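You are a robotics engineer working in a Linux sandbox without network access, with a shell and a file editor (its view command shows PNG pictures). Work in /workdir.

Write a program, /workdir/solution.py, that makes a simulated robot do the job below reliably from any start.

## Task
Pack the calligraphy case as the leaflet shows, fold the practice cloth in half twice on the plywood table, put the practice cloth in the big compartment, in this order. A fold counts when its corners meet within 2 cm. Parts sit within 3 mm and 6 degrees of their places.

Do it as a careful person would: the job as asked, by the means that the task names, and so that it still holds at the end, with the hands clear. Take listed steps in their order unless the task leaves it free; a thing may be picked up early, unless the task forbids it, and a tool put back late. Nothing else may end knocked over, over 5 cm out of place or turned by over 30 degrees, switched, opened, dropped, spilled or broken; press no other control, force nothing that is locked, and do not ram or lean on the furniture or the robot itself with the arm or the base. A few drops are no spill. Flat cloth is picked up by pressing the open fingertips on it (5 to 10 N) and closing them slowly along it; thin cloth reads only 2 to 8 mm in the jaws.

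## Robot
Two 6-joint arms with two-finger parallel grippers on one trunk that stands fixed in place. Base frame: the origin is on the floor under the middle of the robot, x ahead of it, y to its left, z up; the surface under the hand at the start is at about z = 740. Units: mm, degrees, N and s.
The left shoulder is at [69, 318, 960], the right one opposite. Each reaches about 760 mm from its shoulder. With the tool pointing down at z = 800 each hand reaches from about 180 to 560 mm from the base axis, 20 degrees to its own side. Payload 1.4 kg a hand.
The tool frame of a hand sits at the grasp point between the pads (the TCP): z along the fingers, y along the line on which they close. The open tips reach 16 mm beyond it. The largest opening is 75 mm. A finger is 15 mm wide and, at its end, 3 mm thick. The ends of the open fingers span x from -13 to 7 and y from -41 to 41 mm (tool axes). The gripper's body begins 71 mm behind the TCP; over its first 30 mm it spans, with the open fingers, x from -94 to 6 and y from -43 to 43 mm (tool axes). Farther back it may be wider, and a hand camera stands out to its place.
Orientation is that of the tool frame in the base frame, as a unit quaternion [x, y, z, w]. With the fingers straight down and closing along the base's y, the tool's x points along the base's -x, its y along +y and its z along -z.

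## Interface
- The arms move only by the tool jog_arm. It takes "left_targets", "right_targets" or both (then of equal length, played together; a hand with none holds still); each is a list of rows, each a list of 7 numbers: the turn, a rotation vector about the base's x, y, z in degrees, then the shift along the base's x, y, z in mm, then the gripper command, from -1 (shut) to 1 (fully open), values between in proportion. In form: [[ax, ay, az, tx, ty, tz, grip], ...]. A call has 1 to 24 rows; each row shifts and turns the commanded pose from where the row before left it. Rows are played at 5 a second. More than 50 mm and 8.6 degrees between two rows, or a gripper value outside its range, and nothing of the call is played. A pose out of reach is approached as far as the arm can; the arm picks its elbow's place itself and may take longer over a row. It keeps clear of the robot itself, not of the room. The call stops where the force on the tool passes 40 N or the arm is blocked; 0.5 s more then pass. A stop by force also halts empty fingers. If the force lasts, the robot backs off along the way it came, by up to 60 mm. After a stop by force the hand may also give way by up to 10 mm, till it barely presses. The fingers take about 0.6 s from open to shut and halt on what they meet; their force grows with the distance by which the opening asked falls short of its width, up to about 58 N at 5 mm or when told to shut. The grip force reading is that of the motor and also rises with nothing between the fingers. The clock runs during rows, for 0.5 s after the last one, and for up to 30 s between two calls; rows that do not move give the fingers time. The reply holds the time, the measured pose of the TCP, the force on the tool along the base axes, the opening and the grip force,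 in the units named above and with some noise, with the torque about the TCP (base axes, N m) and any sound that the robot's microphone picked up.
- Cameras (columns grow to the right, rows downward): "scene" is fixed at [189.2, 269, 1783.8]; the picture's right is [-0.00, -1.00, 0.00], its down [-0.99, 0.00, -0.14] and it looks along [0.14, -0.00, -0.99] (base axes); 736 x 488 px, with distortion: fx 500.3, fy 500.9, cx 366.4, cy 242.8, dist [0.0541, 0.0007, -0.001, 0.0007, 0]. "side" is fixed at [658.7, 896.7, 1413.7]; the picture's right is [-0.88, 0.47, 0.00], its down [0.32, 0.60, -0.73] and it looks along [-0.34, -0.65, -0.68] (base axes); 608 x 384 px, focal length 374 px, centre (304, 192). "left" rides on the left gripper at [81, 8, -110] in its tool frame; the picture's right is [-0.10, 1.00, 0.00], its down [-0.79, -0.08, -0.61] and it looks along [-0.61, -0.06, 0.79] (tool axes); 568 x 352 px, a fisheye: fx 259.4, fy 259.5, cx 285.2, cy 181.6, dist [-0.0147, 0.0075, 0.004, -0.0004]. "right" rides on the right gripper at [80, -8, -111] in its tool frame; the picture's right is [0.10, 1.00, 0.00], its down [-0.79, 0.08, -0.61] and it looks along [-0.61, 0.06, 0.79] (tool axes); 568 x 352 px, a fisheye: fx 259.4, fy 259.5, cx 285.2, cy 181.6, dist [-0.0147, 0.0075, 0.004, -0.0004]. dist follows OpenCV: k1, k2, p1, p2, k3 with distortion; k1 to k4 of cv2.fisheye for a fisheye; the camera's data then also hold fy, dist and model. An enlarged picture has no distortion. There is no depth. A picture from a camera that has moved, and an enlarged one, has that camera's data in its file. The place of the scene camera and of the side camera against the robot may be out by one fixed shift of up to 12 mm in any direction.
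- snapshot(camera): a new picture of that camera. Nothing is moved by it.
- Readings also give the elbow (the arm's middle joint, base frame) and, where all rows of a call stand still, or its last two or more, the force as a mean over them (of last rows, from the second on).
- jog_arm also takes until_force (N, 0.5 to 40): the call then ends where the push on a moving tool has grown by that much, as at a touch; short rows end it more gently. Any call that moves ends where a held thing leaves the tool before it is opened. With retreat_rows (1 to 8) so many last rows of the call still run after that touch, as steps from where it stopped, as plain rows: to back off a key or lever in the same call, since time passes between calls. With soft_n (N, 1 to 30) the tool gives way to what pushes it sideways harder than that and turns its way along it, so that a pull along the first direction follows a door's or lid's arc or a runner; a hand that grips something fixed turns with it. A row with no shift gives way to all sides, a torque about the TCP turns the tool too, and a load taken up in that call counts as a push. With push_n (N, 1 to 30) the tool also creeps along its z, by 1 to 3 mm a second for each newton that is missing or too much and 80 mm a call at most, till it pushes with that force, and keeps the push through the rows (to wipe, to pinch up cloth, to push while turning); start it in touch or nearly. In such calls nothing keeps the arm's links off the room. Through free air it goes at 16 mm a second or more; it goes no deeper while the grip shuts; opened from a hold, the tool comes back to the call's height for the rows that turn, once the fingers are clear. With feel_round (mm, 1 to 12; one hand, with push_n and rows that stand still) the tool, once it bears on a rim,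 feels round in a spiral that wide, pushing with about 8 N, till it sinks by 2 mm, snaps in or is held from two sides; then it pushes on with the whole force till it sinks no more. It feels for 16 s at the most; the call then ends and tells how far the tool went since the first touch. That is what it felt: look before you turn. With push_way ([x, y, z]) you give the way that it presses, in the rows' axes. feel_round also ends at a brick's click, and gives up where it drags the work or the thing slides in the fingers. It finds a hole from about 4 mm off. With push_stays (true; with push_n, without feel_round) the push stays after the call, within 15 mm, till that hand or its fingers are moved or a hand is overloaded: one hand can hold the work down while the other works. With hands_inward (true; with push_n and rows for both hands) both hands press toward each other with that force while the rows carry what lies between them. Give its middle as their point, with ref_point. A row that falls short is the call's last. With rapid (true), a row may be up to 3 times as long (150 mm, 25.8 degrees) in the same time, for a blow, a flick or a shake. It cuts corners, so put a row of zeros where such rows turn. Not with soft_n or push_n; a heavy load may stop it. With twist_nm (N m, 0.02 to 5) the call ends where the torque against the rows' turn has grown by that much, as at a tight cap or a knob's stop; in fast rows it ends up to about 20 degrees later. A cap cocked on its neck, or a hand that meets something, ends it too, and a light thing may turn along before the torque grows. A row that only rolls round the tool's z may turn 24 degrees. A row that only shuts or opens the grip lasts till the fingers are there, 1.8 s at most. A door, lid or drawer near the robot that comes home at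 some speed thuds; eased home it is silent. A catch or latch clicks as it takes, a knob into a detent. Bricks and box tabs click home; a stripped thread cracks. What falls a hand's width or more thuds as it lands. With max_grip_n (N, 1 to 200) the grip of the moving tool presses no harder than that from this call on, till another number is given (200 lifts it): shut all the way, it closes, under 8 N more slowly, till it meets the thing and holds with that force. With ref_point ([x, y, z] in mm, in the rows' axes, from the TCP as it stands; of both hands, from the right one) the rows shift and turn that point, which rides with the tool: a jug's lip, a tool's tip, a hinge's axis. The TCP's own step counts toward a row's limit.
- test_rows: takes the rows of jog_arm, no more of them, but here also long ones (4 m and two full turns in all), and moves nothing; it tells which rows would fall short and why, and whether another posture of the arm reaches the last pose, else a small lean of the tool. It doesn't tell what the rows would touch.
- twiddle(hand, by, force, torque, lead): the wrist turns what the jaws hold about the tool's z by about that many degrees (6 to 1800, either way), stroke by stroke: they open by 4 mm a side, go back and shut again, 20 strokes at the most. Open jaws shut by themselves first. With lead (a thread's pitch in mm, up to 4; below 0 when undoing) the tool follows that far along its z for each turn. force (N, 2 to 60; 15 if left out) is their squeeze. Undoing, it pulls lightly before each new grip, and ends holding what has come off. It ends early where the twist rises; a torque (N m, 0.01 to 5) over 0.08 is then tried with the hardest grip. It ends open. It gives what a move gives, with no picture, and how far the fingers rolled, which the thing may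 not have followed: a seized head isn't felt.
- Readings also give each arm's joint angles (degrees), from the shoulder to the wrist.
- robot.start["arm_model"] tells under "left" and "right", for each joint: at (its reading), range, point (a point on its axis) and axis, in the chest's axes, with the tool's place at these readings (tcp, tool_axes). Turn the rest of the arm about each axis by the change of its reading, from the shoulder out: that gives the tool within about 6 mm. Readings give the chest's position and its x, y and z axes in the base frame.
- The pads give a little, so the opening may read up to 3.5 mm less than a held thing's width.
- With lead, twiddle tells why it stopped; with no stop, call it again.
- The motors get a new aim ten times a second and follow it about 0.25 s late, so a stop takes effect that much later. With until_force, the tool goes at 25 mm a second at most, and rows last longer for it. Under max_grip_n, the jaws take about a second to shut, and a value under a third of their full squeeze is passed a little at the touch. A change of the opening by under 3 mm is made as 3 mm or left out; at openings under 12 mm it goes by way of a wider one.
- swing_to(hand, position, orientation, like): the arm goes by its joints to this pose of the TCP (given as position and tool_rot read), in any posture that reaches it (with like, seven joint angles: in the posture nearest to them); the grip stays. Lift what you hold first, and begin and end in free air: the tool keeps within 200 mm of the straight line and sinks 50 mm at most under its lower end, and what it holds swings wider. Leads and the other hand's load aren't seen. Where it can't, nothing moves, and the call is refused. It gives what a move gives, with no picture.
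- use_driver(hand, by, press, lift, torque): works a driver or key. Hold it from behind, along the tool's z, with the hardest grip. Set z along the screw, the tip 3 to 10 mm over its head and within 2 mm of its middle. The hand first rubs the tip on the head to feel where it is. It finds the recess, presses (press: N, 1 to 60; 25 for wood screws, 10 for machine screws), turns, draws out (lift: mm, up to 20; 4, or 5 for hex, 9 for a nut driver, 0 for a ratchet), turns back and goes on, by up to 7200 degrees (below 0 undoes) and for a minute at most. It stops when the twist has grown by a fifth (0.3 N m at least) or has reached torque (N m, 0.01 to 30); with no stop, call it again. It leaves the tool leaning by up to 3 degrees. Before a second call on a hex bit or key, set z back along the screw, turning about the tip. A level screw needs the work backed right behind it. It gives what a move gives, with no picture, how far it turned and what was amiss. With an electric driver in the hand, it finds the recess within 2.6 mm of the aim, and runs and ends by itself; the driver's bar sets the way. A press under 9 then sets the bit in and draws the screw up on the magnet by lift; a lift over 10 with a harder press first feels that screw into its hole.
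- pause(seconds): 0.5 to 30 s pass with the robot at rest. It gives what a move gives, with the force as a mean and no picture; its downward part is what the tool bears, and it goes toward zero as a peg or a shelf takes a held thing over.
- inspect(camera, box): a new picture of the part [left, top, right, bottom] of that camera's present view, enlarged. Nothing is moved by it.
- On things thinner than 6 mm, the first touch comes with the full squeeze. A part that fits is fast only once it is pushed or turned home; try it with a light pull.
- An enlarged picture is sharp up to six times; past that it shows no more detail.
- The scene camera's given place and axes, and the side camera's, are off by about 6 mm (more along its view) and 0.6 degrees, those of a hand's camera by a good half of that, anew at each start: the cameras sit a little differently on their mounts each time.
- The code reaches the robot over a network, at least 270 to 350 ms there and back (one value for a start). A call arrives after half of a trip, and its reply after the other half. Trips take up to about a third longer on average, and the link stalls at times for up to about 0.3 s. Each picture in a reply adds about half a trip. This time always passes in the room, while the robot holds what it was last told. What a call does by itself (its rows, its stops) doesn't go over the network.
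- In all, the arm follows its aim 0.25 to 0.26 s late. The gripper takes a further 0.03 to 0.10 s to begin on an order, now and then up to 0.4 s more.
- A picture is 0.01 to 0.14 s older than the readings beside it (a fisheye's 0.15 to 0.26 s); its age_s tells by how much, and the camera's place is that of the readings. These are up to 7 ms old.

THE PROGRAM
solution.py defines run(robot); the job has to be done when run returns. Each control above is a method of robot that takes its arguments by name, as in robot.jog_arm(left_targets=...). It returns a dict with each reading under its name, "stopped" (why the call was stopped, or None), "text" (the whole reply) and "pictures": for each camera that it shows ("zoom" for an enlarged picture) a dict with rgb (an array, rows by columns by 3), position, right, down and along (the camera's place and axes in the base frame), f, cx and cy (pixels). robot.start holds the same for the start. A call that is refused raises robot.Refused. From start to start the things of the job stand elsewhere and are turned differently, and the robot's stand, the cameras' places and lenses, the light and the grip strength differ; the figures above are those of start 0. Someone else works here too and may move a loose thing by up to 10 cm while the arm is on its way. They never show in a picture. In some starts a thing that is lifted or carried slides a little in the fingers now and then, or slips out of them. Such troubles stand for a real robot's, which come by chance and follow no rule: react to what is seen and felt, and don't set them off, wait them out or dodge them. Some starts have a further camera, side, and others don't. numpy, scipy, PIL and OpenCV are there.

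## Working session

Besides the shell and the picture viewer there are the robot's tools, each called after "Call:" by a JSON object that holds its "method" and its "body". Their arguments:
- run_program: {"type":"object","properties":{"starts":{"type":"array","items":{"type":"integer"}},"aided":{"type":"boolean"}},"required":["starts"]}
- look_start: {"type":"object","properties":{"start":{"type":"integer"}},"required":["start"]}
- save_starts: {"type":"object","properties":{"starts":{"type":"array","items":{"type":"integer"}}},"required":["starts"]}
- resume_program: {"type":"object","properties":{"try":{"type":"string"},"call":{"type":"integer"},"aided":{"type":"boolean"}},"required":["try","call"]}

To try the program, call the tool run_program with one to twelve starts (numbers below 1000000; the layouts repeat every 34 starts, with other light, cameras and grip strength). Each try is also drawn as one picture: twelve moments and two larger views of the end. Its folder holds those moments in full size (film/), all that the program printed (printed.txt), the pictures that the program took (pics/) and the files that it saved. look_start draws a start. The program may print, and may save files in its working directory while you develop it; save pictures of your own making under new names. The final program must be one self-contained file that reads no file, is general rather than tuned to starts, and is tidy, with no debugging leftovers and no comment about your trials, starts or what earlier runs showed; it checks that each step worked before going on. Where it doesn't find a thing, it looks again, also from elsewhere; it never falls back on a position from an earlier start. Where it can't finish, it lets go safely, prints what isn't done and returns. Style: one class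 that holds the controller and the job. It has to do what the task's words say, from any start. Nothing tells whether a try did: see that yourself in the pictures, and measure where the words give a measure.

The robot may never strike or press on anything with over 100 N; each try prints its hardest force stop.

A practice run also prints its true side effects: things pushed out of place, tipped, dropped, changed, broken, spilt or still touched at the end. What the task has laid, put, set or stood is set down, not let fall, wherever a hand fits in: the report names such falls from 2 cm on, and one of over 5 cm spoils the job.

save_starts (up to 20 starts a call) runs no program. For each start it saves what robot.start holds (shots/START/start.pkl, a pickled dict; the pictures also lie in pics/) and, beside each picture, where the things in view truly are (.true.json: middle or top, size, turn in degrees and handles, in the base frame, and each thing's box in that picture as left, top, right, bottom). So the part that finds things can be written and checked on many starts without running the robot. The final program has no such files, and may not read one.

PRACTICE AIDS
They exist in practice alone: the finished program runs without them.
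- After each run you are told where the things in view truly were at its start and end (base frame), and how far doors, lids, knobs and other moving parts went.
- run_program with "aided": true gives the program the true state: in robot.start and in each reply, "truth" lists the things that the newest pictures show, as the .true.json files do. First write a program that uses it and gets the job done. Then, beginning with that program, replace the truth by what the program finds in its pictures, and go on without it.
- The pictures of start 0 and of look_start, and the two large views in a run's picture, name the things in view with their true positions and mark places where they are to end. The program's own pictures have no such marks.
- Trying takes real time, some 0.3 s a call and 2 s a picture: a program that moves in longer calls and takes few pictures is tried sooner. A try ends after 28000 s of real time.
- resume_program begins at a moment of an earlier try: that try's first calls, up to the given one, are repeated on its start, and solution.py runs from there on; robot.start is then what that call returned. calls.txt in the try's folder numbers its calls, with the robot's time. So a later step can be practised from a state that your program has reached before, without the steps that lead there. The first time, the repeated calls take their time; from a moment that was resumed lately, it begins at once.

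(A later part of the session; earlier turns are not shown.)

```bash
cd /workdir; cat src/70_cloth.py
```

```text
    # ----------------------------------------------------------------------------------- the cloth

    def postures(self, hand, end, spin, field, last, outward):
        """The best tool poses for a hand at its end of a crease, with their costs and angles.

        Where it takes hold it does not roll, and it may have to lean outward along the crease.
        """
        tilt, roll = grid(np.arange(-45, 46, 5), [0] if last is None else np.arange(-60, 61, 5))
        T = end @ turn(Y, roll) @ fingertips(spin, tilt)
        margin = np.minimum(self.reach_margin(hand, T), self.reach_margin(hand, lift(12) @ T))
        cost = (tilt / 20) ** 2 + (roll / 12) ** 2 + np.maximum(0, 9 - margin)
        if last is not None:
            cost += ((tilt - last[0]) / 12) ** 2 + ((roll - last[1]) / 20) ** 2
        elif outward:
            cost += ((-SIDE[hand] * np.sign(spin) * tilt - outward) / 5) ** 2
        best = np.flatnonzero(margin > 2.5)
        best = best[cost[best].argsort()[:80]]
        points, keep_off = hand_points(0, 58 if last is None else 26)
        room = (headroom(field, apply(T[best], points)) - keep_off)[:, points[:, 2] < -12].min(1, initial=99)
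        cost, best = (cost[best] + np.maximum(0, 6 - room))[room > 0], best[room > 0]
        return Record(poses=T[best], costs=cost, angles=np.c_[tilt, roll][best])

    def duet(self, frames, span, field, outward):
        """The cheapest way for the hands, span apart, to hold a crease through its frames."""
        best = Record(cost=np.inf)
        for spins in zip(*grid((90, -90), (90, -90))):
            plan, last = Record(cost=0, frames=frames, grips={hand: [] for hand in SIDE}), [None, None]
            for number, frame in enumerate(frames):
                left, right = both = [
                    self.postures(hand, frame @ shift((0, SIDE[hand] * span / 2, 0)), spin, field, angles, outward)
                    for hand, spin, angles in zip(SIDE, spins, last)]
                room = clearance(left.poses, right.poses)
                costs = np.where(room > 8, left.costs[:, None] + right.costs + np.maximum(0, 35 - room) / 2, np.inf)
                plan.cost += costs.min(initial=np.inf) * (3 if number in (0, len(frames) - 1) else 1)
                if plan.cost >= best.cost:
                    break
                chosen = np.unravel_index(costs.argmin(), costs.shape)
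                last = [options.angles[k] for options, k in zip(both, chosen)]
                for hand, options, k in zip(SIDE, both, chosen):
                    plan.grips[hand].append(inverse(frame) @ options.poses[k])
            best = min(best, plan, key=lambda plan: plan.cost)
        return best

    def plan_carry(self, hold, span, ways, outward=0):
        """Of several ways to carry a crease from where it is taken, the one that suits the arms."""
        field = np.maximum(self.obstacles(), widened(height_field([self.trunk]), 12))
        rough = [self.duet([hold, way[-7], way[-1]], span, field, outward).cost for way in ways]
        plans = [self.duet(np.array([hold, *ways[k]]), span, field, outward) for k in np.argsort(rough)[:3]]
        plan = min(plans, key=lambda plan: plan.cost)
        if not np.isfinite(plan.cost):
            raise RuntimeError('the arms cannot both reach the cloth')
        plan.paths = {hand: plan.frames @ np.array(plan.grips[hand]) for hand in SIDE}
        return plan

    def lies_free(self, end, length, width):
        """Whether cloth that trails from a crease frame would lie on bare table."""
        points = apply(end, np.c_[(*grid(np.linspace(-22, length, 16), np.linspace(-width, width, 20) / 2),
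                                   np.full(320, 3.0))])
        table = np.float32(self.table)
        return (headroom(self.obstacles(), points).min() > 0
                and all(cv2.pointPolygonTest(table, tuple(point[:2]), False) > 0 for point in points))

    def find_cloth(self, near, yaw=0):
        """Measure the cloth from above, with the arms out of the way."""
        for hand in SIDE:
            self.park(hand, 50)
        inside = near[1] < apply(self.case.pose, (0, 188, 0))[1]
        blanked = [self.leaflet, *self.bodies(self.case if inside else None)]
        return cloth_shape(cloth_outline(self.scene_view(near, 700), near, self.table, blanked), yaw)

    def apart(self, poses, height):
        """The hands' poses that much higher, and as much farther from each other."""
        away = unit((origin(poses['left'] - poses['right'])) * (1, 1, 0))
        return {hand: self.raised(hand, shift(SIDE[hand] * height / 2 * away) @ T, height)
                for hand, T in poses.items()}

    def pressing(self, hand, count, force=10):
        """Commands, one a row, that bring a hand at rest to press down with its fingertips."""
        arm = self.arms[hand]
        lever, lead = levers(hand, arm.q, 16 * UP), backward(hand, arm.command) - arm.q
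        wanted = (np.where(lever > 0, *LEADS) * np.minimum(np.abs(lever) / 60, 1)
                  - np.degrees(force * lever / 1000 / STIFFNESS))
        rows = np.arange(count)
        leads = lead + np.outer(np.minimum((rows + 1) / 3, 1), wanted - lead)
        return lift(0.3 * (rows % 2)) @ forward(hand, arm.q + leads)

    def rub(self, gap):
        """Bring the fingers of both hands slowly to a gap while their tips press down."""
        for _ in range(4):
            gaps = {hand: arm.gap for hand, arm in self.arms.items()}
            done = np.r_[0, 0, np.linspace(0, 1, 2 + int(max(abs(now - gap) for now in gaps.values()) / 6)), 1]
            if self.send({hand: self.pressing(hand, len(done)) for hand in SIDE},
                         {hand: np.clip((now + (gap - now) * done) / 37.5 - 1, -1, 1) for hand, now in gaps.items()}):
                return

    def set_gaps(self, gap, rows):
        """Open or shut both hands over so many rows, with the arms at rest."""
        for _ in range(3):
            if self.send({hand: np.repeat(arm.command[None], rows + 1, 0) for hand, arm in self.arms.items()},
                         {hand: np.interp(np.arange(rows + 1), (-1, rows - 1), (arm.grip, gap / 37.5 - 1))
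                          for hand, arm in self.arms.items()}):
                return

    def tip_frame(self, hand, crease):
        """A frame under a hand's fingertips, with its y along a crease toward the other hand."""
        tool = self.tool(hand)
        tip = apply(tool, 16 * UP) - 5.6 * abs(tool[2, 0]) * UP
        return shift(tip - origin(crease)) @ crease @ turn(Z, 90 + 90 * SIDE[hand])

    def pinch(self, plan, lines, inset=None):
        """Pinch up the cloth along its middle, which lies at these distances from its red lines.

        inset tells from a hand's picture how much farther into the cloth its fingertips should go.
        """
        crease, poses = plan.frames[0], {hand: path[0] for hand, path in plan.paths.items()}
        for hand, T in self.apart(poses, 80).items():
            self.travel(hand, T, 50)
            self.look(hand)
        self.move({hand: [self.raised(hand, T, 40), lift(25) @ T, lift(8) @ T] for hand, T in poses.items()},
                  10, learn=True)
        for attempt in range(4):
            self.move(poses, 4)
            self.send({hand: self.pressing(hand, 4) for hand in SIDE})
            steps = {}
            for hand in SIDE:
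                view = self.hand_view(hand)
                frame = self.tip_frame(hand, crease)
                steps[hand] = frame[:3, :2] @ (print_offset(view, frame, lines)[0],
                                               inset(hand, view, frame) if inset else 0)
            off = [np.abs(step @ crease[:3, :2]) / (3, 1.5) for step in steps.values()]
            if np.max(off) <= 1 or attempt == 3:
                break
            self.move({hand: lift(10) @ self.tool(hand) for hand in SIDE}, 6)
            poses = {hand: shift(steps[hand]) @ T for hand, T in poses.items()}
            self.move({hand: [lift(14) @ T, lift(8) @ T] for hand, T in poses.items()}, 6)
        self.rub(0)
        for hand in SIDE:
            along = origin(inverse(crease) @ self.tool(hand) @ lift(16) - plan.grips[hand][0] @ lift(16))[Y]
            plan.paths[hand] = plan.frames @ shift((0, along, 0)) @ np.array(plan.grips[hand])
        self.move({hand: [lift(2) @ self.tool(hand), lift(25) @ poses[hand]] for hand in SIDE}, 8)

    def scoop(self, plan):
        """Take a thick crease from the side, one finger under it and one over it."""
        poses = {hand: path[0] for hand, path in plan.paths.items()}
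        for hand, T in self.apart(poses, 90).items():
            self.travel(hand, T, 58)
            self.look(hand)
        self.move({hand: [lift(15) @ T @ lift(-40), T @ lift(-25), T @ lift(-8)] for hand, T in poses.items()},
                  10, learn=True)
        self.move(poses, 4)
        self.set_gaps(0, 8)
        self.move({hand: [lift(2) @ self.tool(hand), plan.paths[hand][1]] for hand in SIDE}, 8)

    def hang(self, plan):
        self.move({hand: path[2:-6] for hand, path in plan.paths.items()}, 18)
        self.note(self.robot.pause(seconds=1.5))

    def lay(self, plan):
        self.move({hand: path[-6:] for hand, path in plan.paths.items()}, 8)

    def let_go(self):
        """Open the fingers and draw them back from the cloth."""
        self.move({hand: lift(5) @ self.tool(hand) for hand in SIDE}, 6)
        self.set_gaps(20, 3)
        back = {hand: lift(6) @ self.tool(hand) @ lift(-28) for hand in SIDE}
        clear = self.apart(back, 70)
        self.move({hand: [back[hand], clear[hand]] for hand in SIDE}, 12)

    def plan_first_fold(self, cloth, span=204, height=5):
        """The cloth is to lie aslant, where both hands can roll now and reach across it later."""
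        hold = crease_between(*cloth.corners.mean(0))
        ends = [shift((x, self.case.pose[1, 3] + y, TABLE + 1)) @ turn(Z, yaw)
                for yaw in (40, 48, 56) for x in np.arange(340, 461, 20)
                for y in [200 + 137 * np.cos(np.radians(yaw)) + 22 * np.sin(np.radians(yaw))]]
        ends = [end for end in ends if self.lies_free(end, 185, 274)]
        field = self.obstacles()
        ends = [end for end in ends if np.isfinite(
            self.duet([end @ shift((66, 0, 0)) @ turn(Z, -90)], 156, field, 25).cost)]
        return self.plan_carry(hold, span, [carrying(hold, end, 151, height) for end in ends])

    def plan_second_fold(self, cloth):
        spine, edge = cloth.corners.mean(1)
        across = unit(edge - spine)
        hold = crease_between(spine + 5 * across, edge - 4 * across)
        ends = [shift((x, self.case.pose[1, 3] + y, TABLE + 1)) @ turn(Z, yaw)
                for yaw in (0, -15, -30) for x in (340, 380, 420) for y in (290, 325, 360)]
        ways = [carrying(hold, end, 118, 8) for end in ends if self.lies_free(end, 145, 185)]
        return self.plan_carry(hold, norm(edge - spine) - 9, ways, 25)

    def plan_stowing(self, cloth):
        crease = cloth.frame @ shift((-cloth.size[0] / 2, 0, 0))
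        hold = crease @ shift((-5, 0, 2)) @ turn(Y, -32) @ shift((29, 0, 0))
        start = shift((origin(hold) - origin(crease)) * (1, 1, 0)) @ crease
        way = carrying(start, self.case.pose @ shift((-40, 89, 5)), cloth.size[0] - 18, 6, 22, 32)
        way[0] = lift(25) @ hold
        return self.plan_carry(hold, 124, [way])
```

```bash
cd /workdir; cat dev/lab15.py dev/cl.py dev/t75.py
```

```text
from cl import *
def frames_for(end,pts,roll,side=-1):
    P=np.array(pts,float); return end@shift(np.c_[side*P[:,0],0*P[:,0],P[:,1]])@turn(Y,-side*roll)
a=151
PATHS={
'std':[(a+40,a+8),(a+18,a-20),(a/2+20,a/2),(42,24),(25,8),(0,5)],
'shallow':[(a+75,a+8),(a+55,a-20),(a/2+55,a/2),(90,32),(45,16),(0,5)],
'sweep':[(a+90,a+5),(a+20,a-18),(a/2+20,a/2),(42,24),(25,8),(0,5)],
'high':[(a+75,a+8),(a+55,a-20),(a/2+55,a/2),(85,38),(20,36),(0,22)],
'flat':[(a+90,a+6),(a+45,a-22),(a/2+50,a/2+10),(70,45),(30,22),(0,8)],
'drop':[(a+20,a+8),(a+20,a-30),(a/2+20,a/2),(42,24),(25,8),(0,5)],
'long':[(a+90,a+8),(a+70,a-20),(a/2+70,a/2),(92,24),(75,6),(0,4)],
}
class L15(CL):
    def first(j,span,yaw=-72):
        cx,cy=origin(j.case.pose)[:2]; c=j.find_cloth(origin(j.case.pose)+(16,359,0)); hold=crease_between(*c.corners.mean(0))
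        u=-np.array([np.cos(np.radians(yaw)),np.sin(np.radians(yaw))])
        j.end=end=shift((385,cy+200+137*abs(u[0])+22*u[1],741))@turn(Z,yaw); j.E=end@turn(Z,180); j.span=span
        j.field=np.maximum(j.obstacles(),widened(height_field([j.trunk]),12))
        top=lift(a+36)@hold; down=end@shift((-a-40,0,a+22)); st=np.linspace(0,1,6)
        across=shift(np.outer(st,origin(down-top)))@top@turn(Z,(yaw-heading(hold[:3,0]))*st)@turn(Y,25*st)
        j.plan=plan=j.duet(np.array([hold,lift(25)@hold,lift(a/2)@hold,*across,*frames_for(end,PATHS['std'],30)]),span,j.field,0)
        plan.paths={h:plan.frames@np.array(plan.grips[h]) for h in SIDE}; log('##',about(plan))
        j.pinch(plan,(0,79)); log('##',said(),j.gaps())
        for h in SIDE:
            v=j.hand_view(h); print_offset(v,lift(741-j.tip_frame(h,hold)[2,3])@j.tip_frame(h,hold),(79,158),np.arange(14,40,1.))
        j.hang(plan); H=j.corners(); log('## after',said(),'hang',c_(apply(j.tool('left'),16*UP)[2]-H[:,2]),j.diff(H))
    def again(j,name,roll=30,pace=8,film=False):
        pts=PATHS[name]; pts=[(a/2+20,a/2+20),(pts[0][0],a+22),*pts]; F=frames_for(j.end,pts,roll); spins=[-90*np.sign(j.plan.grips[h][0][1,0]) for h in SIDE]
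        last=[(0,0),(0,0)]; P={h:[] for h in SIDE}; R=[]
        for f in F:
            l,r=both=[j.postures(h,f@shift((0,SIDE[h]*j.span/2,0)),s,j.field,x,0) for h,s,x in zip(SIDE,spins,last)]
            room=clearance(l.poses,r.poses); costs=np.where(room>8,l.costs[:,None]+r.costs+np.maximum(0,35-room)/2,np.inf); ch=np.unravel_index(costs.argmin(),costs.shape)
            last=[o.angles[k] for o,k in zip(both,ch)]; R.append([roll+x[1] for x in last])
            for h,o,k in zip(SIDE,both,ch): P[h].append(o.poses[k])
        low=apply(j.tool('left'),16*UP)[2]<800
        j.move({h:P[h][0 if low else 1:2] for h in P},18); j.robot.pause(seconds=1.5); out=[j.diff()]
        for k0,k1 in((2,4),(4,5),(5,6),(6,8)):
            j.move({h:P[h][k0:k1] for h in P},pace); out.append(j.diff())
            if film: j.shot(f'{name}{k1}',origin(j.end)+(0,90,50),520,'side' if 'side' in j.robot.start['pictures'] else 'scene')
        j.shot(name+'_left',cam='left')
        log('##',name.ljust(7),c_(R[3]),c_(R[-1]),*[o.replace('],[','|').strip('[]').ljust(14) for o in out])
    def shot(s,tag,centre=None,width=480,cam='scene'):
        if cam!='side': return CL.shot(s,tag,centre,width,cam)
        L=s.robot.start['pictures']['side']; X_=apply(inverse(camera_pose(L)),centre); size=np.array(L['rgb'].shape[1::-1]); box=size*min(1,width*L['f']/X_[2]/size[0]); c=np.clip(pixels(L,X_)-box/2,0,size-box)
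        cv2.imwrite(f'x{s.shots:02d}_{tag}.png',s.robot.inspect(camera='side',box=np.r_[c,c+box].astype(int).tolist())['pictures']['zoom']['rgb'][:,:,::-1]); s.shots+=1
"""cloth lab harness"""
from trace_ import *
import re
def start_number(): return int(re.search(r'start(\d+)',os.getcwd()).group(1))
def c_(a): return str(np.round(a).astype(int).tolist()).replace(' ','')
def angles(plan,k):
    out=[]
    for h in SIDE:
        G=plan.frames[k]@plan.grips[h][k]; R=turn(Z,-heading(plan.frames[k][:3,0]))@G; z=R[:3,2]
        out+=[np.degrees(np.arcsin(-z[1]*SIDE[h])),np.degrees(np.arctan2(z[0],-z[2]))]
    return c_(out)
def about(plan): E=plan.frames[-1]; return f'c{plan.cost:.0f} end{c_(origin(E)[:2])}/{heading(E[:3,0]):.0f} sp{c_([-np.sign(plan.grips[h][0][1,0]) for h in SIDE])} {angles(plan,0)}{angles(plan,-5)}{angles(plan,-1)}'
class CL(Job):
    shots=0; tag='f1'; E=np.eye(4)
    def setup(s):
        for hand in SIDE: s.swing(hand, forward(hand, PARKED * [SIDE[hand], 1, 1, 1, 1, 1]))
        s.find_furniture(); T=s.robot.start['truth']; c=s.true('calligraphy case',T)
        s.tw=s.case.pose@inverse(shift([*c['centre'][:2],740])) if c else s.case.pose@inverse(shift([*(np.array(s.true('big compartment')['top'][:2])-(0,95)),740]))
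        for h in ('right','left'): s.calibrate(h); s.park(h,20)
        from world import world
        for p,q in zip(s.parts,world(T,s.tw).parts): p.pose=q.pose
    def true(s,name,t=None):
        x=[x for x in (t or STATE.truth) if x['name']==name]; return x[0] if x else None
    def corners(s):
        s.robot.snapshot(camera='scene'); return apply(s.tw,s.true('practice cloth')['own_corners'])
    def diff(s,C=None):
        C=s.corners() if C is None else C
        Q=apply(inverse(shift(origin(s.E))@turn(Z,heading(s.E[:3,0]))),C)[:,:2]
        return c_([Q[0]-Q[3],Q[1]-Q[2]]) if s.tag=='f1' else c_(Q[[0,2,1]]-Q[3])+f' spread {norm(C[:,None]-C).max():.0f}'
    def shot(s,tag,centre=None,width=480,cam='scene'):
        p=s.scene_view(centre,width).picture if cam=='scene' else s.robot.snapshot(camera=cam)['pictures'][cam]
        cv2.imwrite(f'x{s.shots:02d}_{tag}.png',p['rgb'][:,:,::-1]); s.shots+=1
    def shots2(s,tag):
        for h in SIDE: s.shot(s.tag+tag+'_'+h,cam=h)
    def hand_view(s,hand):
        v=Job.hand_view(s,hand); STATE.view=v; return v
    def gaps(s): return [s.arms[h].gap for h in SIDE]
def keepview(tag):
    j=STATE.job; cv2.imwrite(f'x{j.shots:02d}_{j.tag}{tag}.png',STATE.view.picture['rgb'][:,:,::-1]); j.shots+=1
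def po(r,view,frame,lines,*a): STATE.meas.append(f'x{r[0]:.1f}({r[1]:.2f})'); keepview('aim')
after(M,'print_offset',po); STATE.meas=[]
after(M,'edge_offsets',lambda r,view,frame:STATE.meas.append(f'e{r[0]:.1f}/{r[1]-BORDER:.1f}'))
def said():
    m=' '.join(STATE.meas); STATE.meas=[]; return m
def guard(robot,work,cls=CL):
    j=cls(Recorder(robot)); STATE.job=j
    try: work(j)
    except Exception as e: log(traceback.format_exc()); print('FAILED',repr(e)[:100])
from cl import *
from t43 import job_for
import sys
def full(k):
    j=job_for(k); del j.obstacles; p=j.robot.start['pictures']['scene']; whole=make_view(p,j.overhead,white=j.white('scene',p))
    j.leaflet.pose=find_leaflet(whole,j.case); j.table=find_table(whole,[j.case,j.board]); return j
def fake(frame,l,w): return cloth_shape(np.float32(apply(frame,[(x,y,0) for x in(-18,l-18) for y in(-w/2,w/2)])[:,:2]),heading(frame[:3,0]))
if __name__=='__main__':
  seen=set()
  for k in range(34):
    j=job_for(k); cx,cy=origin(j.case.pose)[:2].round()
    if (cx,cy) in seen: continue
    seen.add((cx,cy))
    if len(seen)%2!=int(sys.argv[1]): continue
    j=full(k); t=time.process_time(); print(k,int(cx),int(cy),end=' ')
    try:
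        p=j.plan_first_fold(cloth_shape(np.float32(j.C[:,:2]),0),int(sys.argv[2])); print(about(p))
        E=shift(origin(p.frames[-1])*(1,1,0)+741*UP)@turn(Z,heading(p.frames[-1][:3,0])); p=j.plan_second_fold(fake(E,171,274)); print('    ',about(p))
        E=shift(origin(p.frames[-1])*(1,1,0)+741*UP)@turn(Z,heading(p.frames[-1][:3,0])); p=j.plan_stowing(fake(E,137,171)); print('    ',about(p),round(time.process_time()-t),flush=True)
    except Exception as e: print('ERR',repr(e))
```

```bash
cd /workdir; cat src/10_geometry.py src/40_control.py
```

```text
"""Pack the calligraphy case, fold the practice cloth twice and lay it in the big compartment.

The scene camera defines the world, with the table top at z = TABLE. Each arm is calibrated
against that world from what its own camera sees, and stays so through a Kalman filter. Things are
measured by fitting the edges of their solid models to the pictures. The left hand brings each part
to the big compartment, where the right hand takes it over and seats it. Both hands fold the cloth.

Units are mm, degrees and N. Poses are 4 x 4 matrices; most helpers also take stacks of them.
"""
from contextlib import suppress
from types import SimpleNamespace as Record

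import cv2
import numpy as np
from scipy.ndimage import gaussian_filter1d
from scipy.spatial import ConvexHull
from scipy.spatial.transform import Rotation

cv2.setNumThreads(1)

X, Y, Z = 0, 1, 2
TABLE = 740.0
UP = np.array([0.0, 0.0, 1.0])


# ---------------------------------------------------------------------------------------- geometry

def norm(v):
    return np.linalg.norm(v, axis=-1)


def unit(v):
    return v / np.maximum(norm(v), 1e-9)[..., None]


def turn(axis, angle):
    a = np.radians(np.asarray(angle, float))
    T = np.broadcast_to(np.eye(4), a.shape + (4, 4)).copy()
    i, j = (axis + 1) % 3, (axis + 2) % 3
    T[..., i, i] = T[..., j, j] = np.cos(a)
    T[..., j, i], T[..., i, j] = np.sin(a), -np.sin(a)
    return T


def shift(p):
    p = np.asarray(p, float)
    T = np.broadcast_to(np.eye(4), p.shape[:-1] + (4, 4)).copy()
    T[..., :3, 3] = p
    return T


def lift(height):
    return shift(np.multiply.outer(height, UP))


def origin(T):
    return T[..., :3, 3]


def inverse(T):
    out = np.broadcast_to(np.eye(4), T.shape).copy()
    out[..., :3, :3] = np.swapaxes(T[..., :3, :3], -1, -2)
    out[..., :3, 3] = -np.einsum('...ji,...j->...i', T[..., :3, :3], origin(T))
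    return out


def apply(T, points):
    """One point or an array of points, carried by one pose or by each of a stack."""
    points = np.asarray(points, float)
    offset = origin(T) if points.ndim == 1 else origin(T)[..., None, :]
    return points @ np.swapaxes(T[..., :3, :3], -1, -2) + offset


def twist(v):
    """The pose of a rotation vector followed by a shift."""
    T = shift(v[3:])
    T[:3, :3] = Rotation.from_rotvec(v[:3], degrees=True).as_matrix()
    return T


def untwist(T):
    turned = Rotation.from_matrix(T[..., :3, :3]).as_rotvec(degrees=True)
    return np.concatenate([turned, origin(T)], -1)


def heading(v):
    return np.degrees(np.arctan2(v[..., 1], v[..., 0]))


def angle_between(a, b):
    return np.degrees(np.arccos(np.clip((unit(a) * unit(b)).sum(-1), -1, 1)))


def grid(*axes):
    """All combinations of the given values, one array for each argument."""
    return [a.ravel() for a in np.meshgrid(*axes, indexing='ij')]


# -------------------------------------------------------------------------------------- kinematics

SIDE = {'left': 1, 'right': -1}
DOWN = turn(Y, 180)
JOINT_AXES = (Z, Y, Y, Y, X, Z)
LINKS = ((20, 0, 0), (0, 0, 264), (245, 0, 60), (0, 0, -74), (0, 0, 0))
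WRIST = np.array([-44.0, 0.0, -166.3])
JOINT_LOW = np.array([-135.0, -84, -64, -173, -82, -113])
JOINT_HIGH = np.array([135.0, 113, 81, -7, 82, 113])
PARKED = np.array([75.0, 10, 0, -12, 0, 0])

# How far a command must lead a joint to move it against its friction, backward and forward, and
# the stiffness of the joints in N m a radian.
LEADS = np.array([[-0.35, -1.27, -0.9, -0.72, -0.72, -0.7], [0.35, 0.93, 0.66, 0.72, 0.72, 0.7]])
STIFFNESS = np.array([80.0, 80, 80, 10, 10, 10])

# An arm's errors, six numbers each: joint offsets, their local part, bending under the hand's
# weight, backlash, the place of the shoulder and the place of the tool.
OFFSET, LOCAL, BEND, LASH, BASE, TOOL = (slice(k, k + 6) for k in range(0, 36, 6))
ERROR_MEAN = np.r_[np.zeros(12), 0, 0, 0, 0.65, 0.65, 0, -0.18, -0.1, -0.03, -0.2, -0.2, -0.45,
                   np.zeros(12)]
ERROR_SPREAD = np.r_[1, 1.5, 1.5, 2.5, 2, 2, 0.08, 0.1, 0.1, 0.2, 0.2, 0.25,
                     0, 0.05, 0.05, 0.25, 0.3, 0, 0.04, 0.05, 0.05, 0.1, 0.1, 0.2,
                     0.7, 0.9, 0.3, 9, 6, 5, 0.4, 0.4, 0.4, 2, 2, 4]


def shoulder(hand):
    return np.array([60.0, 300.0 * SIDE[hand], 960.0])


def chain(hand, q):
    """The frames of the six joints and of the tool."""
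    frames = [shift(shoulder(hand)) @ turn(Z, q[..., 0])]
    for j, link in enumerate(LINKS, 1):
        frames.append(frames[-1] @ shift(link) @ turn(JOINT_AXES[j], q[..., j]))
    return frames + [frames[-1] @ DOWN @ shift(-WRIST)]


def forward(hand, q):
    return chain(hand, q)[-1]


def backward(hand, T):
    """The joint angles of a tool pose, with the elbow up; NaN out of reach."""
    wrist = apply(T, WRIST) - shoulder(hand)
    azimuth = heading(wrist)
    M = turn(Z, -azimuth) @ T @ DOWN
    sway = np.arcsin(np.clip(-M[..., 1, 2], -1, 1))
    pitch = np.arctan2(M[..., 0, 2], M[..., 2, 2])
    roll = np.arctan2(M[..., 1, 0], M[..., 1, 1])
    out = norm(wrist[..., :2]) - 20 + 74 * np.sin(pitch)
    up = wrist[..., 2] + 74 * np.cos(pitch)
    upper, fore, span = 264.0, np.hypot(245, 60), np.hypot(out, up)
    with np.errstate(invalid='ignore'):
        rise = np.arccos((upper ** 2 + span ** 2 - fore ** 2) / (2 * upper * span))
        bend = np.arccos((upper ** 2 + fore ** 2 - span ** 2) / (2 * upper * fore))
    q1 = np.pi / 2 - np.arctan2(up, out) - rise
    q2 = np.pi / 2 + np.arctan2(60, 245) - bend
    return np.degrees(np.stack([np.radians(azimuth), q1, q2, pitch - q1 - q2, sway, roll], -1))


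def levers(hand, q, point):
    """How far a point in tool axes rises for a radian of each joint."""
    frames = chain(hand, q)
    point = apply(frames[-1], point)
    return np.stack([np.cross(F[..., :3, axis], point - origin(F))[..., 2]
                     for F, axis in zip(frames, JOINT_AXES)], -1)


def joint_errors(hand, q, errors):
    """What the links' true angles differ from the readings by, backlash aside."""
    return errors[OFFSET] + errors[LOCAL] - errors[BEND] * levers(hand, q, WRIST + 75 * UP) / 100


def stand(hand, errors):
    return shift(shoulder(hand)) @ twist(errors[BASE]) @ shift(-shoulder(hand))


def true_pose(hand, links, errors):
    """Where the tool truly is at these true angles of the links."""
    return stand(hand, errors) @ forward(hand, links) @ twist(errors[TOOL])


def true_links(hand, T, errors):
    return backward(hand, inverse(stand(hand, errors)) @ T @ inverse(twist(errors[TOOL])))


def hand_pose(position, yaw=0, tilt=0):
    """The tool turned by yaw from closing along y, its fingers tilted away from its camera."""
    return shift(position) @ turn(Z, yaw) @ turn(Y, -np.asarray(tilt, float)) @ DOWN


class Job:
    """The controller of the robot and the job that it does."""

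    def __init__(self, robot):
        self.robot = robot
        self.random = np.random.default_rng(0)
        self.arms = {hand: self.new_arm(hand) for hand in SIDE}
        self.overhead = Record(pose=camera_pose(robot.start['pictures']['scene']))
        self.whites = {}
        self.case, self.board, self.rails, self.leaflet = (
            Record(shape=shape, pose=None) for shape in (CASE, BOARD, RAILS, LEAFLET))
        self.trunk = Record(shape=TRUNK, pose=np.eye(4))
        self.table = None
        self.parts = make_parts()

    # ---------------------------------------------------------------------------------------- arms

    def new_arm(self, hand):
        start = self.robot.start
        pose = self.read_pose(start, hand)
        mount = inverse(pose) @ camera_pose(start['pictures'][hand])
        return Record(command=pose, q=backward(hand, pose), slack=np.zeros(6), grip=1.0,
                      gap=start[hand + '_finger_gap'], errors=ERROR_MEAN.copy(),
                      doubt=np.diag(ERROR_SPREAD ** 2), leads=LEADS.copy(), given_mount=mount,
                      mount=mount, held=None, hold=None, astray=False)

    @staticmethod
    def read_pose(reply, hand):
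        T = shift(reply[hand + '_position'])
        T[:3, :3] = Rotation.from_quat(reply[hand + '_tool_rot']).as_matrix()
        return T

    def links(self, hand, errors=None):
        """The true angles of an arm's links."""
        arm = self.arms[hand]
        errors = arm.errors if errors is None else errors
        return arm.q + joint_errors(hand, arm.q, errors) + errors[LASH] * arm.slack

    def tool(self, hand):
        return true_pose(hand, self.links(hand), self.arms[hand].errors)

    def readings_for(self, hand, links):
        errors = self.arms[hand].errors
        return links - joint_errors(hand, links - joint_errors(hand, links, errors), errors)

    def reach_margin(self, hand, T):
        """Degrees left to the nearest joint limit at these tool poses; negative out of reach."""
        errors = self.arms[hand].errors
        q = true_links(hand, T, errors) - errors[OFFSET]
        return np.nan_to_num(np.minimum(q - JOINT_LOW, JOINT_HIGH - q).min(-1), nan=-90.0)

    def note(self, reply):
        """Take over the readings of a reply. The local calibration fades with the way gone."""
        for hand, arm in self.arms.items():
            q = backward(hand, self.read_pose(reply, hand))
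            gone = q - arm.q
            arm.q, arm.gap = q, reply[hand + '_finger_gap']
            kept = np.ones(36)
            kept[LOCAL] = np.exp(-norm(gone) / 50 - min(norm(gone), 1) / 12)
            arm.errors = arm.errors * kept
            arm.doubt = arm.doubt * np.outer(kept, kept) + np.diag((1 - kept ** 2) * ERROR_SPREAD ** 2)
        return reply

    def swing(self, hand, T):
        """Go through free air to a pose as it is read; this also fixes the commanded pose."""
        arm = self.arms[hand]
        before = arm.q
        self.note(self.robot.swing_to(hand=hand, position=origin(T).tolist(),
                                      orientation=Rotation.from_matrix(T[:3, :3]).as_quat().tolist()))
        arm.command, arm.astray = T, False
        arm.slack = np.clip(arm.slack + (arm.q - before) / 0.25, -1, 1)

    @staticmethod
    def rows(start, poses, grip):
        before = np.concatenate([start[None], poses[:-1]])
        return np.c_[untwist(poses @ inverse(before))[:, :3], origin(poses) - origin(before),
                     np.broadcast_to(grip, len(poses))]

    def send(self, commands, grips=None, **options):
        """Play commanded poses, a row each, for one hand or both. False if they fell short.

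        A stop makes the measured poses the commanded ones, for both arms.
        """
        rows = {hand: self.rows(self.arms[hand].command, poses, (grips or {}).get(hand, self.arms[hand].grip))
                for hand, poses in commands.items()}
        count = len(next(iter(commands.values())))
        for part in np.array_split(np.arange(count), -(-count // 24)):
            reply = self.note(self.robot.jog_arm(
                **{hand + '_targets': rows[hand][part].tolist() for hand in rows}, **options))
            short = 'out of reach' in reply['text']
            for hand, arm in self.arms.items():
                if hand in rows:
                    arm.command, arm.grip = commands[hand][part[-1]], float(rows[hand][part[-1], 6])
                    arm.astray |= short or 'push_n' in options
                if reply['stopped'] or short and hand in rows:
                    arm.command = forward(hand, arm.q)
            if reply['stopped'] or short:
                return False
        return True

    def allowed(self, hand, T):
        """Whether the robot would let the tool go to a pose; it keeps well clear of its own body."""
        arm = self.arms[hand]
        aim = self.readings_for(hand, true_links(hand, shift((-4, 0, 0)) @ T, arm.errors))
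        if np.isnan(aim).any():
            return True
        poses = forward(hand, np.linspace(backward(hand, arm.command), aim, 7)[1:])
        reply = self.robot.test_rows(**{hand + '_targets': self.rows(arm.command, poses, arm.grip).tolist()})
        return "robot's body" not in reply['text']

    def move(self, paths, pace=30.0, grips=None, learn=False):
        """Take one hand or both through true tool poses, by at most pace mm a row.

        Each joint's command leads it by its friction and by what the load makes it sag, so that it
        arrives where it should. Slow moves through free air can teach the leads.
        """
        ways, counts = {}, 1
        for hand, path in paths.items():
            way = true_links(hand, np.reshape(path, (-1, 4, 4)), self.arms[hand].errors)
            if self.reach_margin(hand, np.reshape(path, (-1, 4, 4))).min() < -2.5:
                raise RuntimeError(f'a pose is out of the {hand} arm\'s reach')
            ways[hand] = way = np.vstack([self.links(hand), way])
            poses = forward(hand, way)
            steps = untwist(inverse(poses[:-1]) @ poses[1:])
            need = np.max([norm(steps[:, 3:]), 5 * norm(steps[:, :3]),
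                           4 * np.abs(np.diff(way, axis=0)).max(1)], 0)
            counts = np.maximum(counts, np.ceil(need / pace).astype(int))
        aims = {}
        for hand, way in ways.items():
            arm = self.arms[hand]
            links = np.vstack([np.linspace(a, b, n + 1)[1:] for a, b, n in zip(way, way[1:], counts)])
            sense, offsets = np.zeros(6), []
            for leg in np.diff(way, axis=0):
                sense = np.where(np.abs(leg) > 0.04, np.sign(leg), sense)
                arm.slack = np.where(sense == 0, arm.slack, sense)
                lead = (arm.leads[0] * (1 - sense) + arm.leads[1] * (1 + sense)) / 2
                offsets.append(lead - arm.errors[LASH] * arm.slack)
            aim = self.readings_for(hand, links) + np.repeat(offsets, counts, 0)
            if arm.held:
                torque = arm.held.mass * 9.81 * levers(hand, links, origin(arm.hold)) / 1000
                aim += np.degrees(torque / STIFFNESS)
            aim = np.clip(aim, JOINT_LOW + 0.3, JOINT_HIGH - 0.3)
            aims[hand] = np.vstack([backward(hand, arm.command), aim, aim[-1]])
        done = self.send(self.within_row_limits(aims), grips)
        for hand, way in ways.items():
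            leg, short = way[-1] - way[-2], np.clip(way[-1] - self.links(hand), -0.6, 0.6)
            if done and learn:
                leads = self.arms[hand].leads + 0.35 * short * np.array([leg < -0.3, leg > 0.3])
                self.arms[hand].leads = LEADS * np.clip(leads / LEADS, 0.5, 1.7)
        return done

    @staticmethod
    def within_row_limits(aims):
        """Commanded poses along joint angles, with every step that is too long for a row halved."""
        while True:
            poses = {hand: forward(hand, q) for hand, q in aims.items()}
            steps = np.array([untwist(inverse(T[:-1]) @ T[1:]) for T in poses.values()])
            long = np.flatnonzero(((norm(steps[..., :3]) > 8.4) | (norm(steps[..., 3:]) > 49)).any(0))
            if not len(long):
                return {hand: T[1:] for hand, T in poses.items()}
            aims = {hand: np.insert(q, long + 1, (q[long] + q[long + 1]) / 2, 0)
                    for hand, q in aims.items()}

    def set_gap(self, hand, gap, rows=1, **options):
        """Open or shut the fingers to a gap, over so many rows, with the arm at rest."""
        arm = self.arms[hand]
        grips = np.linspace(arm.grip, np.clip(gap / 37.5 - 1, -1, 1), rows + 1)[1:]
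        return self.send({hand: np.repeat(arm.command[None], rows, 0)}, {hand: grips}, **options)

    def bodies(self, but=None):
        """The things whose places are known."""
        things = [self.case, self.board, self.rails, *self.parts]
        return [thing for thing in things if thing.pose is not None and thing is not but]

    def obstacles(self, but=None):
        return widened(height_field([*self.bodies(but), self.leaflet, self.trunk]), 2)

    def raised(self, hand, T, height):
        """The pose that much higher, and tilted or drawn inward where the arm needs that."""
        bearing = turn(Z, heading(origin(T) - shoulder(hand)))
        lean, inward = grid(np.arange(-30, 61, 2), (0, 0.3, 0.6))
        poses = (shift(origin(T)) @ bearing @ shift(height * np.c_[-inward, 0 * lean, 1 + 0 * lean])
                 @ turn(Y, -lean) @ inverse(bearing) @ shift(-origin(T)) @ T)
        cost = np.abs(lean) + 60 * inward - 100 * np.minimum(self.reach_margin(hand, poses), 2.5)
        return poses[cost.argmin()]

    def route(self, hand, T):
        """The lowest and straightest way to a pose that keeps the hand and its load clear."""
        arm, here = self.arms[hand], self.tool(hand)
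        field = self.obstacles(arm.held)
        points = hand_points(arm.gap, 75 - arm.gap)[0]
        if arm.held:
            points = np.vstack([points, apply(arm.hold, arm.held.skin[:300])])
        best = (-np.inf, None)
        for rise, inward in sorted(zip(*grid(np.arange(0, 200, 10), (0, 50, 100, 150))), key=sum):
            level = min(here[2, 3], T[2, 3]) + rise
            path = [self.raised(hand, E, level - E[2, 3]) if level > E[2, 3] else E for E in (here, T)]
            if inward:
                middle = true_pose(hand, true_links(hand, np.array(path), arm.errors).mean(0), arm.errors)
                path.insert(1, shift(inward * unit((shoulder(hand) - origin(middle)) * (1, 1, 0))) @ middle)
            if self.reach_margin(hand, np.array(path)).min() > -2:
                links = true_links(hand, np.array(path), arm.errors)
                way = np.linspace(links[:-1], links[1:], 24).reshape(-1, 6)
                room = headroom(field, apply(true_pose(hand, way, arm.errors), points)).min()
                if room > best[0] + 3 or room > 16:
                    best = room, path
                if room > 16:
                    break
        return [*(best[1] or []), T]

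    def travel(self, hand, T, gap=None):
        """Go to a pose through free air. If the command has gone astray, fix it on arrival."""
        arm = self.arms[hand]
        grips = None if gap is None else {hand: min(gap / 37.5 - 1, 1)}
        done = self.move({hand: self.route(hand, T)}, 24 if arm.held else 36, grips)
        if done and (arm.astray or norm(origin(self.tool(hand) - T)) > 9):
            with suppress(self.robot.Refused):
                self.swing(hand, forward(hand, arm.q))
        return done

    def park(self, hand, bearing=PARKED[0]):
        """Take an arm out of the way, to its own side."""
        q = np.r_[SIDE[hand] * bearing, PARKED[1:]]
        arm = self.arms[hand]
        if np.abs(arm.q - q)[1:4].max() > 8 or SIDE[hand] * arm.q[0] < bearing - 8:
            self.travel(hand, true_pose(hand, q, arm.errors))

    # ------------------------------------------------------------------------------------- cameras

    def white(self, camera, picture):
        if camera not in self.whites:
            self.whites[camera] = white_point(picture['rgb'])
        return self.whites[camera]

    def scene_view(self, centre=None, width=None):
        """A picture from above: all of it, or enlarged so that it spans width mm about a point."""
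        if centre is None:
            picture = self.robot.snapshot(camera='scene')['pictures']['scene']
            return make_view(picture, self.overhead, white=self.white('scene', picture))
        lens = self.robot.start['pictures']['scene']
        size = np.array(lens['rgb'].shape[1::-1], float)
        seen = apply(inverse(self.overhead.pose), centre)
        box = size * np.clip(width * lens['f'] / seen[2] / size[0], 1 / 6, 1)
        corner = np.clip(pixels(lens, seen) - box / 2, 0, size - box)
        reply = self.robot.inspect(camera='scene', box=np.r_[corner, corner + box].astype(int).tolist())
        picture = reply['pictures']['zoom']
        given = inverse(camera_pose(lens)) @ camera_pose(picture)
        return make_view(picture, self.overhead, given, self.whites['scene'])

    def hand_view(self, hand):
        """A picture from a hand at rest, on a carrier that stands for the tool."""
        arm = self.arms[hand]
        for _ in range(4):
            picture = self.robot.snapshot(camera=hand)['pictures'][hand]
            pose = camera_pose(picture) @ inverse(arm.given_mount)
            crept = norm(origin(pose) - origin(forward(hand, arm.q)))
            arm.q = backward(hand, pose)
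            if crept < 1.0:
                break
        return make_view(picture, Record(pose=self.tool(hand)), arm.mount, self.white(hand, picture),
                         [gripper_blocker(arm.gap)])

    def tool_doubt(self, hand):
        """How the tool's pose varies with the arm's errors, and the covariance that results."""
        arm = self.arms[hand]
        back = inverse(self.tool(hand))
        varied = [true_pose(hand, self.links(hand, e), e) for e in arm.errors + 0.01 * np.eye(36)]
        slope = untwist(back @ np.array(varied)).T / 0.01
        return slope, slope @ arm.doubt @ slope.T + np.diag([0.02] * 3 + [0.05] * 3) ** 2

    def localise(self, hand, view, landmarks, others=()):
        """Find the tool's pose from the landmarks in its picture and calibrate the arm with it."""
        arm, tool = self.arms[hand], view.carrier
        slope, doubt = self.tool_doubt(hand)
        expected, best = tool.pose, None
        spread = np.sqrt(np.diag(doubt))
        blur = view.picture['f'] * (np.radians(spread[:3].max()) + spread[3:].max() / 250)
        span = float(np.clip(2 * blur, 4, 30))
        for attempt in range(16 if span > 10 else 4):
            scatter = self.random.multivariate_normal(np.zeros(6), doubt) * min(attempt, 2) * 0.6
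            tool.pose = expected @ twist(scatter)
            if span > 10 or attempt:
                u, v = np.degrees(best_slide(view, landmarks, max(span, 10), others) / view.picture['f'])
                tool.pose = tool.pose @ view.mount @ twist([v, -u, 0, 0, 0, 0]) @ inverse(view.mount)
            reaches = [r for r in (10, 7, 5) if r < span or attempt] + [4, 3, 2]
            fit = align([view], landmarks, [unknown(tool, doubt, expected)], reaches, others, 6)
            fit.met, fit.pose = fit.share @ fit.count / max(fit.count.sum(), 1), tool.pose
            if best is None or fit.met > best.met:
                best = fit
            if best.met > 0.75:
                break
        found = best.met > 0.6 and best.count.sum() > 40
        if found:
            gain = arm.doubt @ slope.T
            weight = best.information @ np.linalg.inv(np.eye(6) + doubt @ best.information)
            arm.errors = arm.errors + gain @ np.linalg.solve(doubt, untwist(inverse(expected) @ best.pose))
            left = arm.doubt - gain @ weight @ gain.T
            arm.doubt = (left + left.T) / 2
        tool.pose = self.tool(hand)
        return found

    def find_mount(self, hand, picture):
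        """Fit the camera's place on the hand to the outline of the fingers."""
        arm = self.arms[hand]
        fingers = Record(shape=finger_outline(arm.gap), pose=np.eye(4))
        camera = Record(pose=None)
        view, best = make_view(picture, camera), (0, arm.mount)
        for depth in (0, 3, -3):
            camera.pose = arm.given_mount @ lift(depth)
            slide = best_slide(view, [fingers], 16, spacing=3) * 115 / picture['f']
            camera.pose = camera.pose @ shift([*-slide, 0])
            prior = unknown(camera, [0.3] * 3 + [3] * 3, arm.given_mount)
            fit = align([view], [fingers], [prior], [6, 4, 3, 2, 2], spacing=2)
            best = max(best, (fit.share[0], camera.pose), key=lambda pair: pair[0])
        arm.mount = best[1]
        return best[0]

    # --------------------------------------------------------------------------- case, board, arms

    def find_furniture(self):
        """Locate the case and the board; their known sizes also set the scene camera right."""
        flat = [1e-3, 1e-3, 3, 20, 20, 1e-3]
        given = self.overhead.pose
        for _ in range(3):
            whole = self.scene_view()
            self.case.pose = find_slab(whole, 240, 366, 24, lambda rgb: tints(rgb)[..., 0])
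            self.board.pose = find_slab(whole, 330, 240, BOARD_TOP, lambda rgb: tints(rgb) @ (-1, 1, 0))
            bodies = [self.case, self.board]
            unknowns = [unknown(body, flat) for body in bodies]
            unknowns.append(unknown(self.overhead, [0.5, 0.5, 0.4, 4, 4, 8], given))
            align([whole], bodies, unknowns, [4, 3, 2, 2], spacing=3)
            views = [self.scene_view(origin(body.pose), 600) for body in bodies]
            fit = align(views, bodies, unknowns, [4, 3, 2, 2], spacing=3)
            if fit.share.min() > 0.55:
                self.rails.pose = self.board.pose
                self.leaflet.pose = find_leaflet(whole, self.case)
                self.table = find_table(whole, bodies)
                return whole
        raise RuntimeError('the case or the parts board was not found')

    def landmarks(self):
        return [self.case, self.board]

    def gaze(self, hand, target, height, swivel=0.0, tilt=10.0):
        """A tool pose at a height over the table, with the camera looking toward the target."""
        yaw = heading(target - shoulder(hand))
        for back in range(0, 400, 20):
            place = apply(turn(Z, yaw), (-back, 0, 0)) + (*target[:2], TABLE + height)
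            T = hand_pose(place, yaw + swivel, tilt)
            if self.reach_margin(hand, T) > 4:
                break
        return T

    def calibrate(self, hand):
        """Show the case to an arm's camera from several poses, then the board to the left one."""
        side, case, board = SIDE[hand], self.case.pose, self.board.pose
        stops = [(apply(case, (-40, 60 * side, 0)), 190, 0, 10),
                 (apply(case, (-60, 40 + 90 * side, 0)), 140, 40 * side, 25),
                 (apply(case, (-30, 70 + 130 * side, 0)), 130, -30 * side, 0)]
        if hand == 'left':
            stops += [(apply(board, (-30, -60, 0)), 190, 0, 10), (apply(board, (0, 0, 0)), 160, 40, 25)]
        found = 0
        for number, stop in enumerate(stops):
            self.swing(hand, self.gaze(hand, *stop))
            self.note(self.robot.pause(seconds=1.0))
            view = self.hand_view(hand)
            if not number:
                self.find_mount(hand, view.picture)
                view.mount = self.arms[hand].mount
            found += self.localise(hand, view, self.landmarks(), self.bodies())
        if found < 2:
            raise RuntimeError(f'the {hand} camera does not recognise the case')
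```

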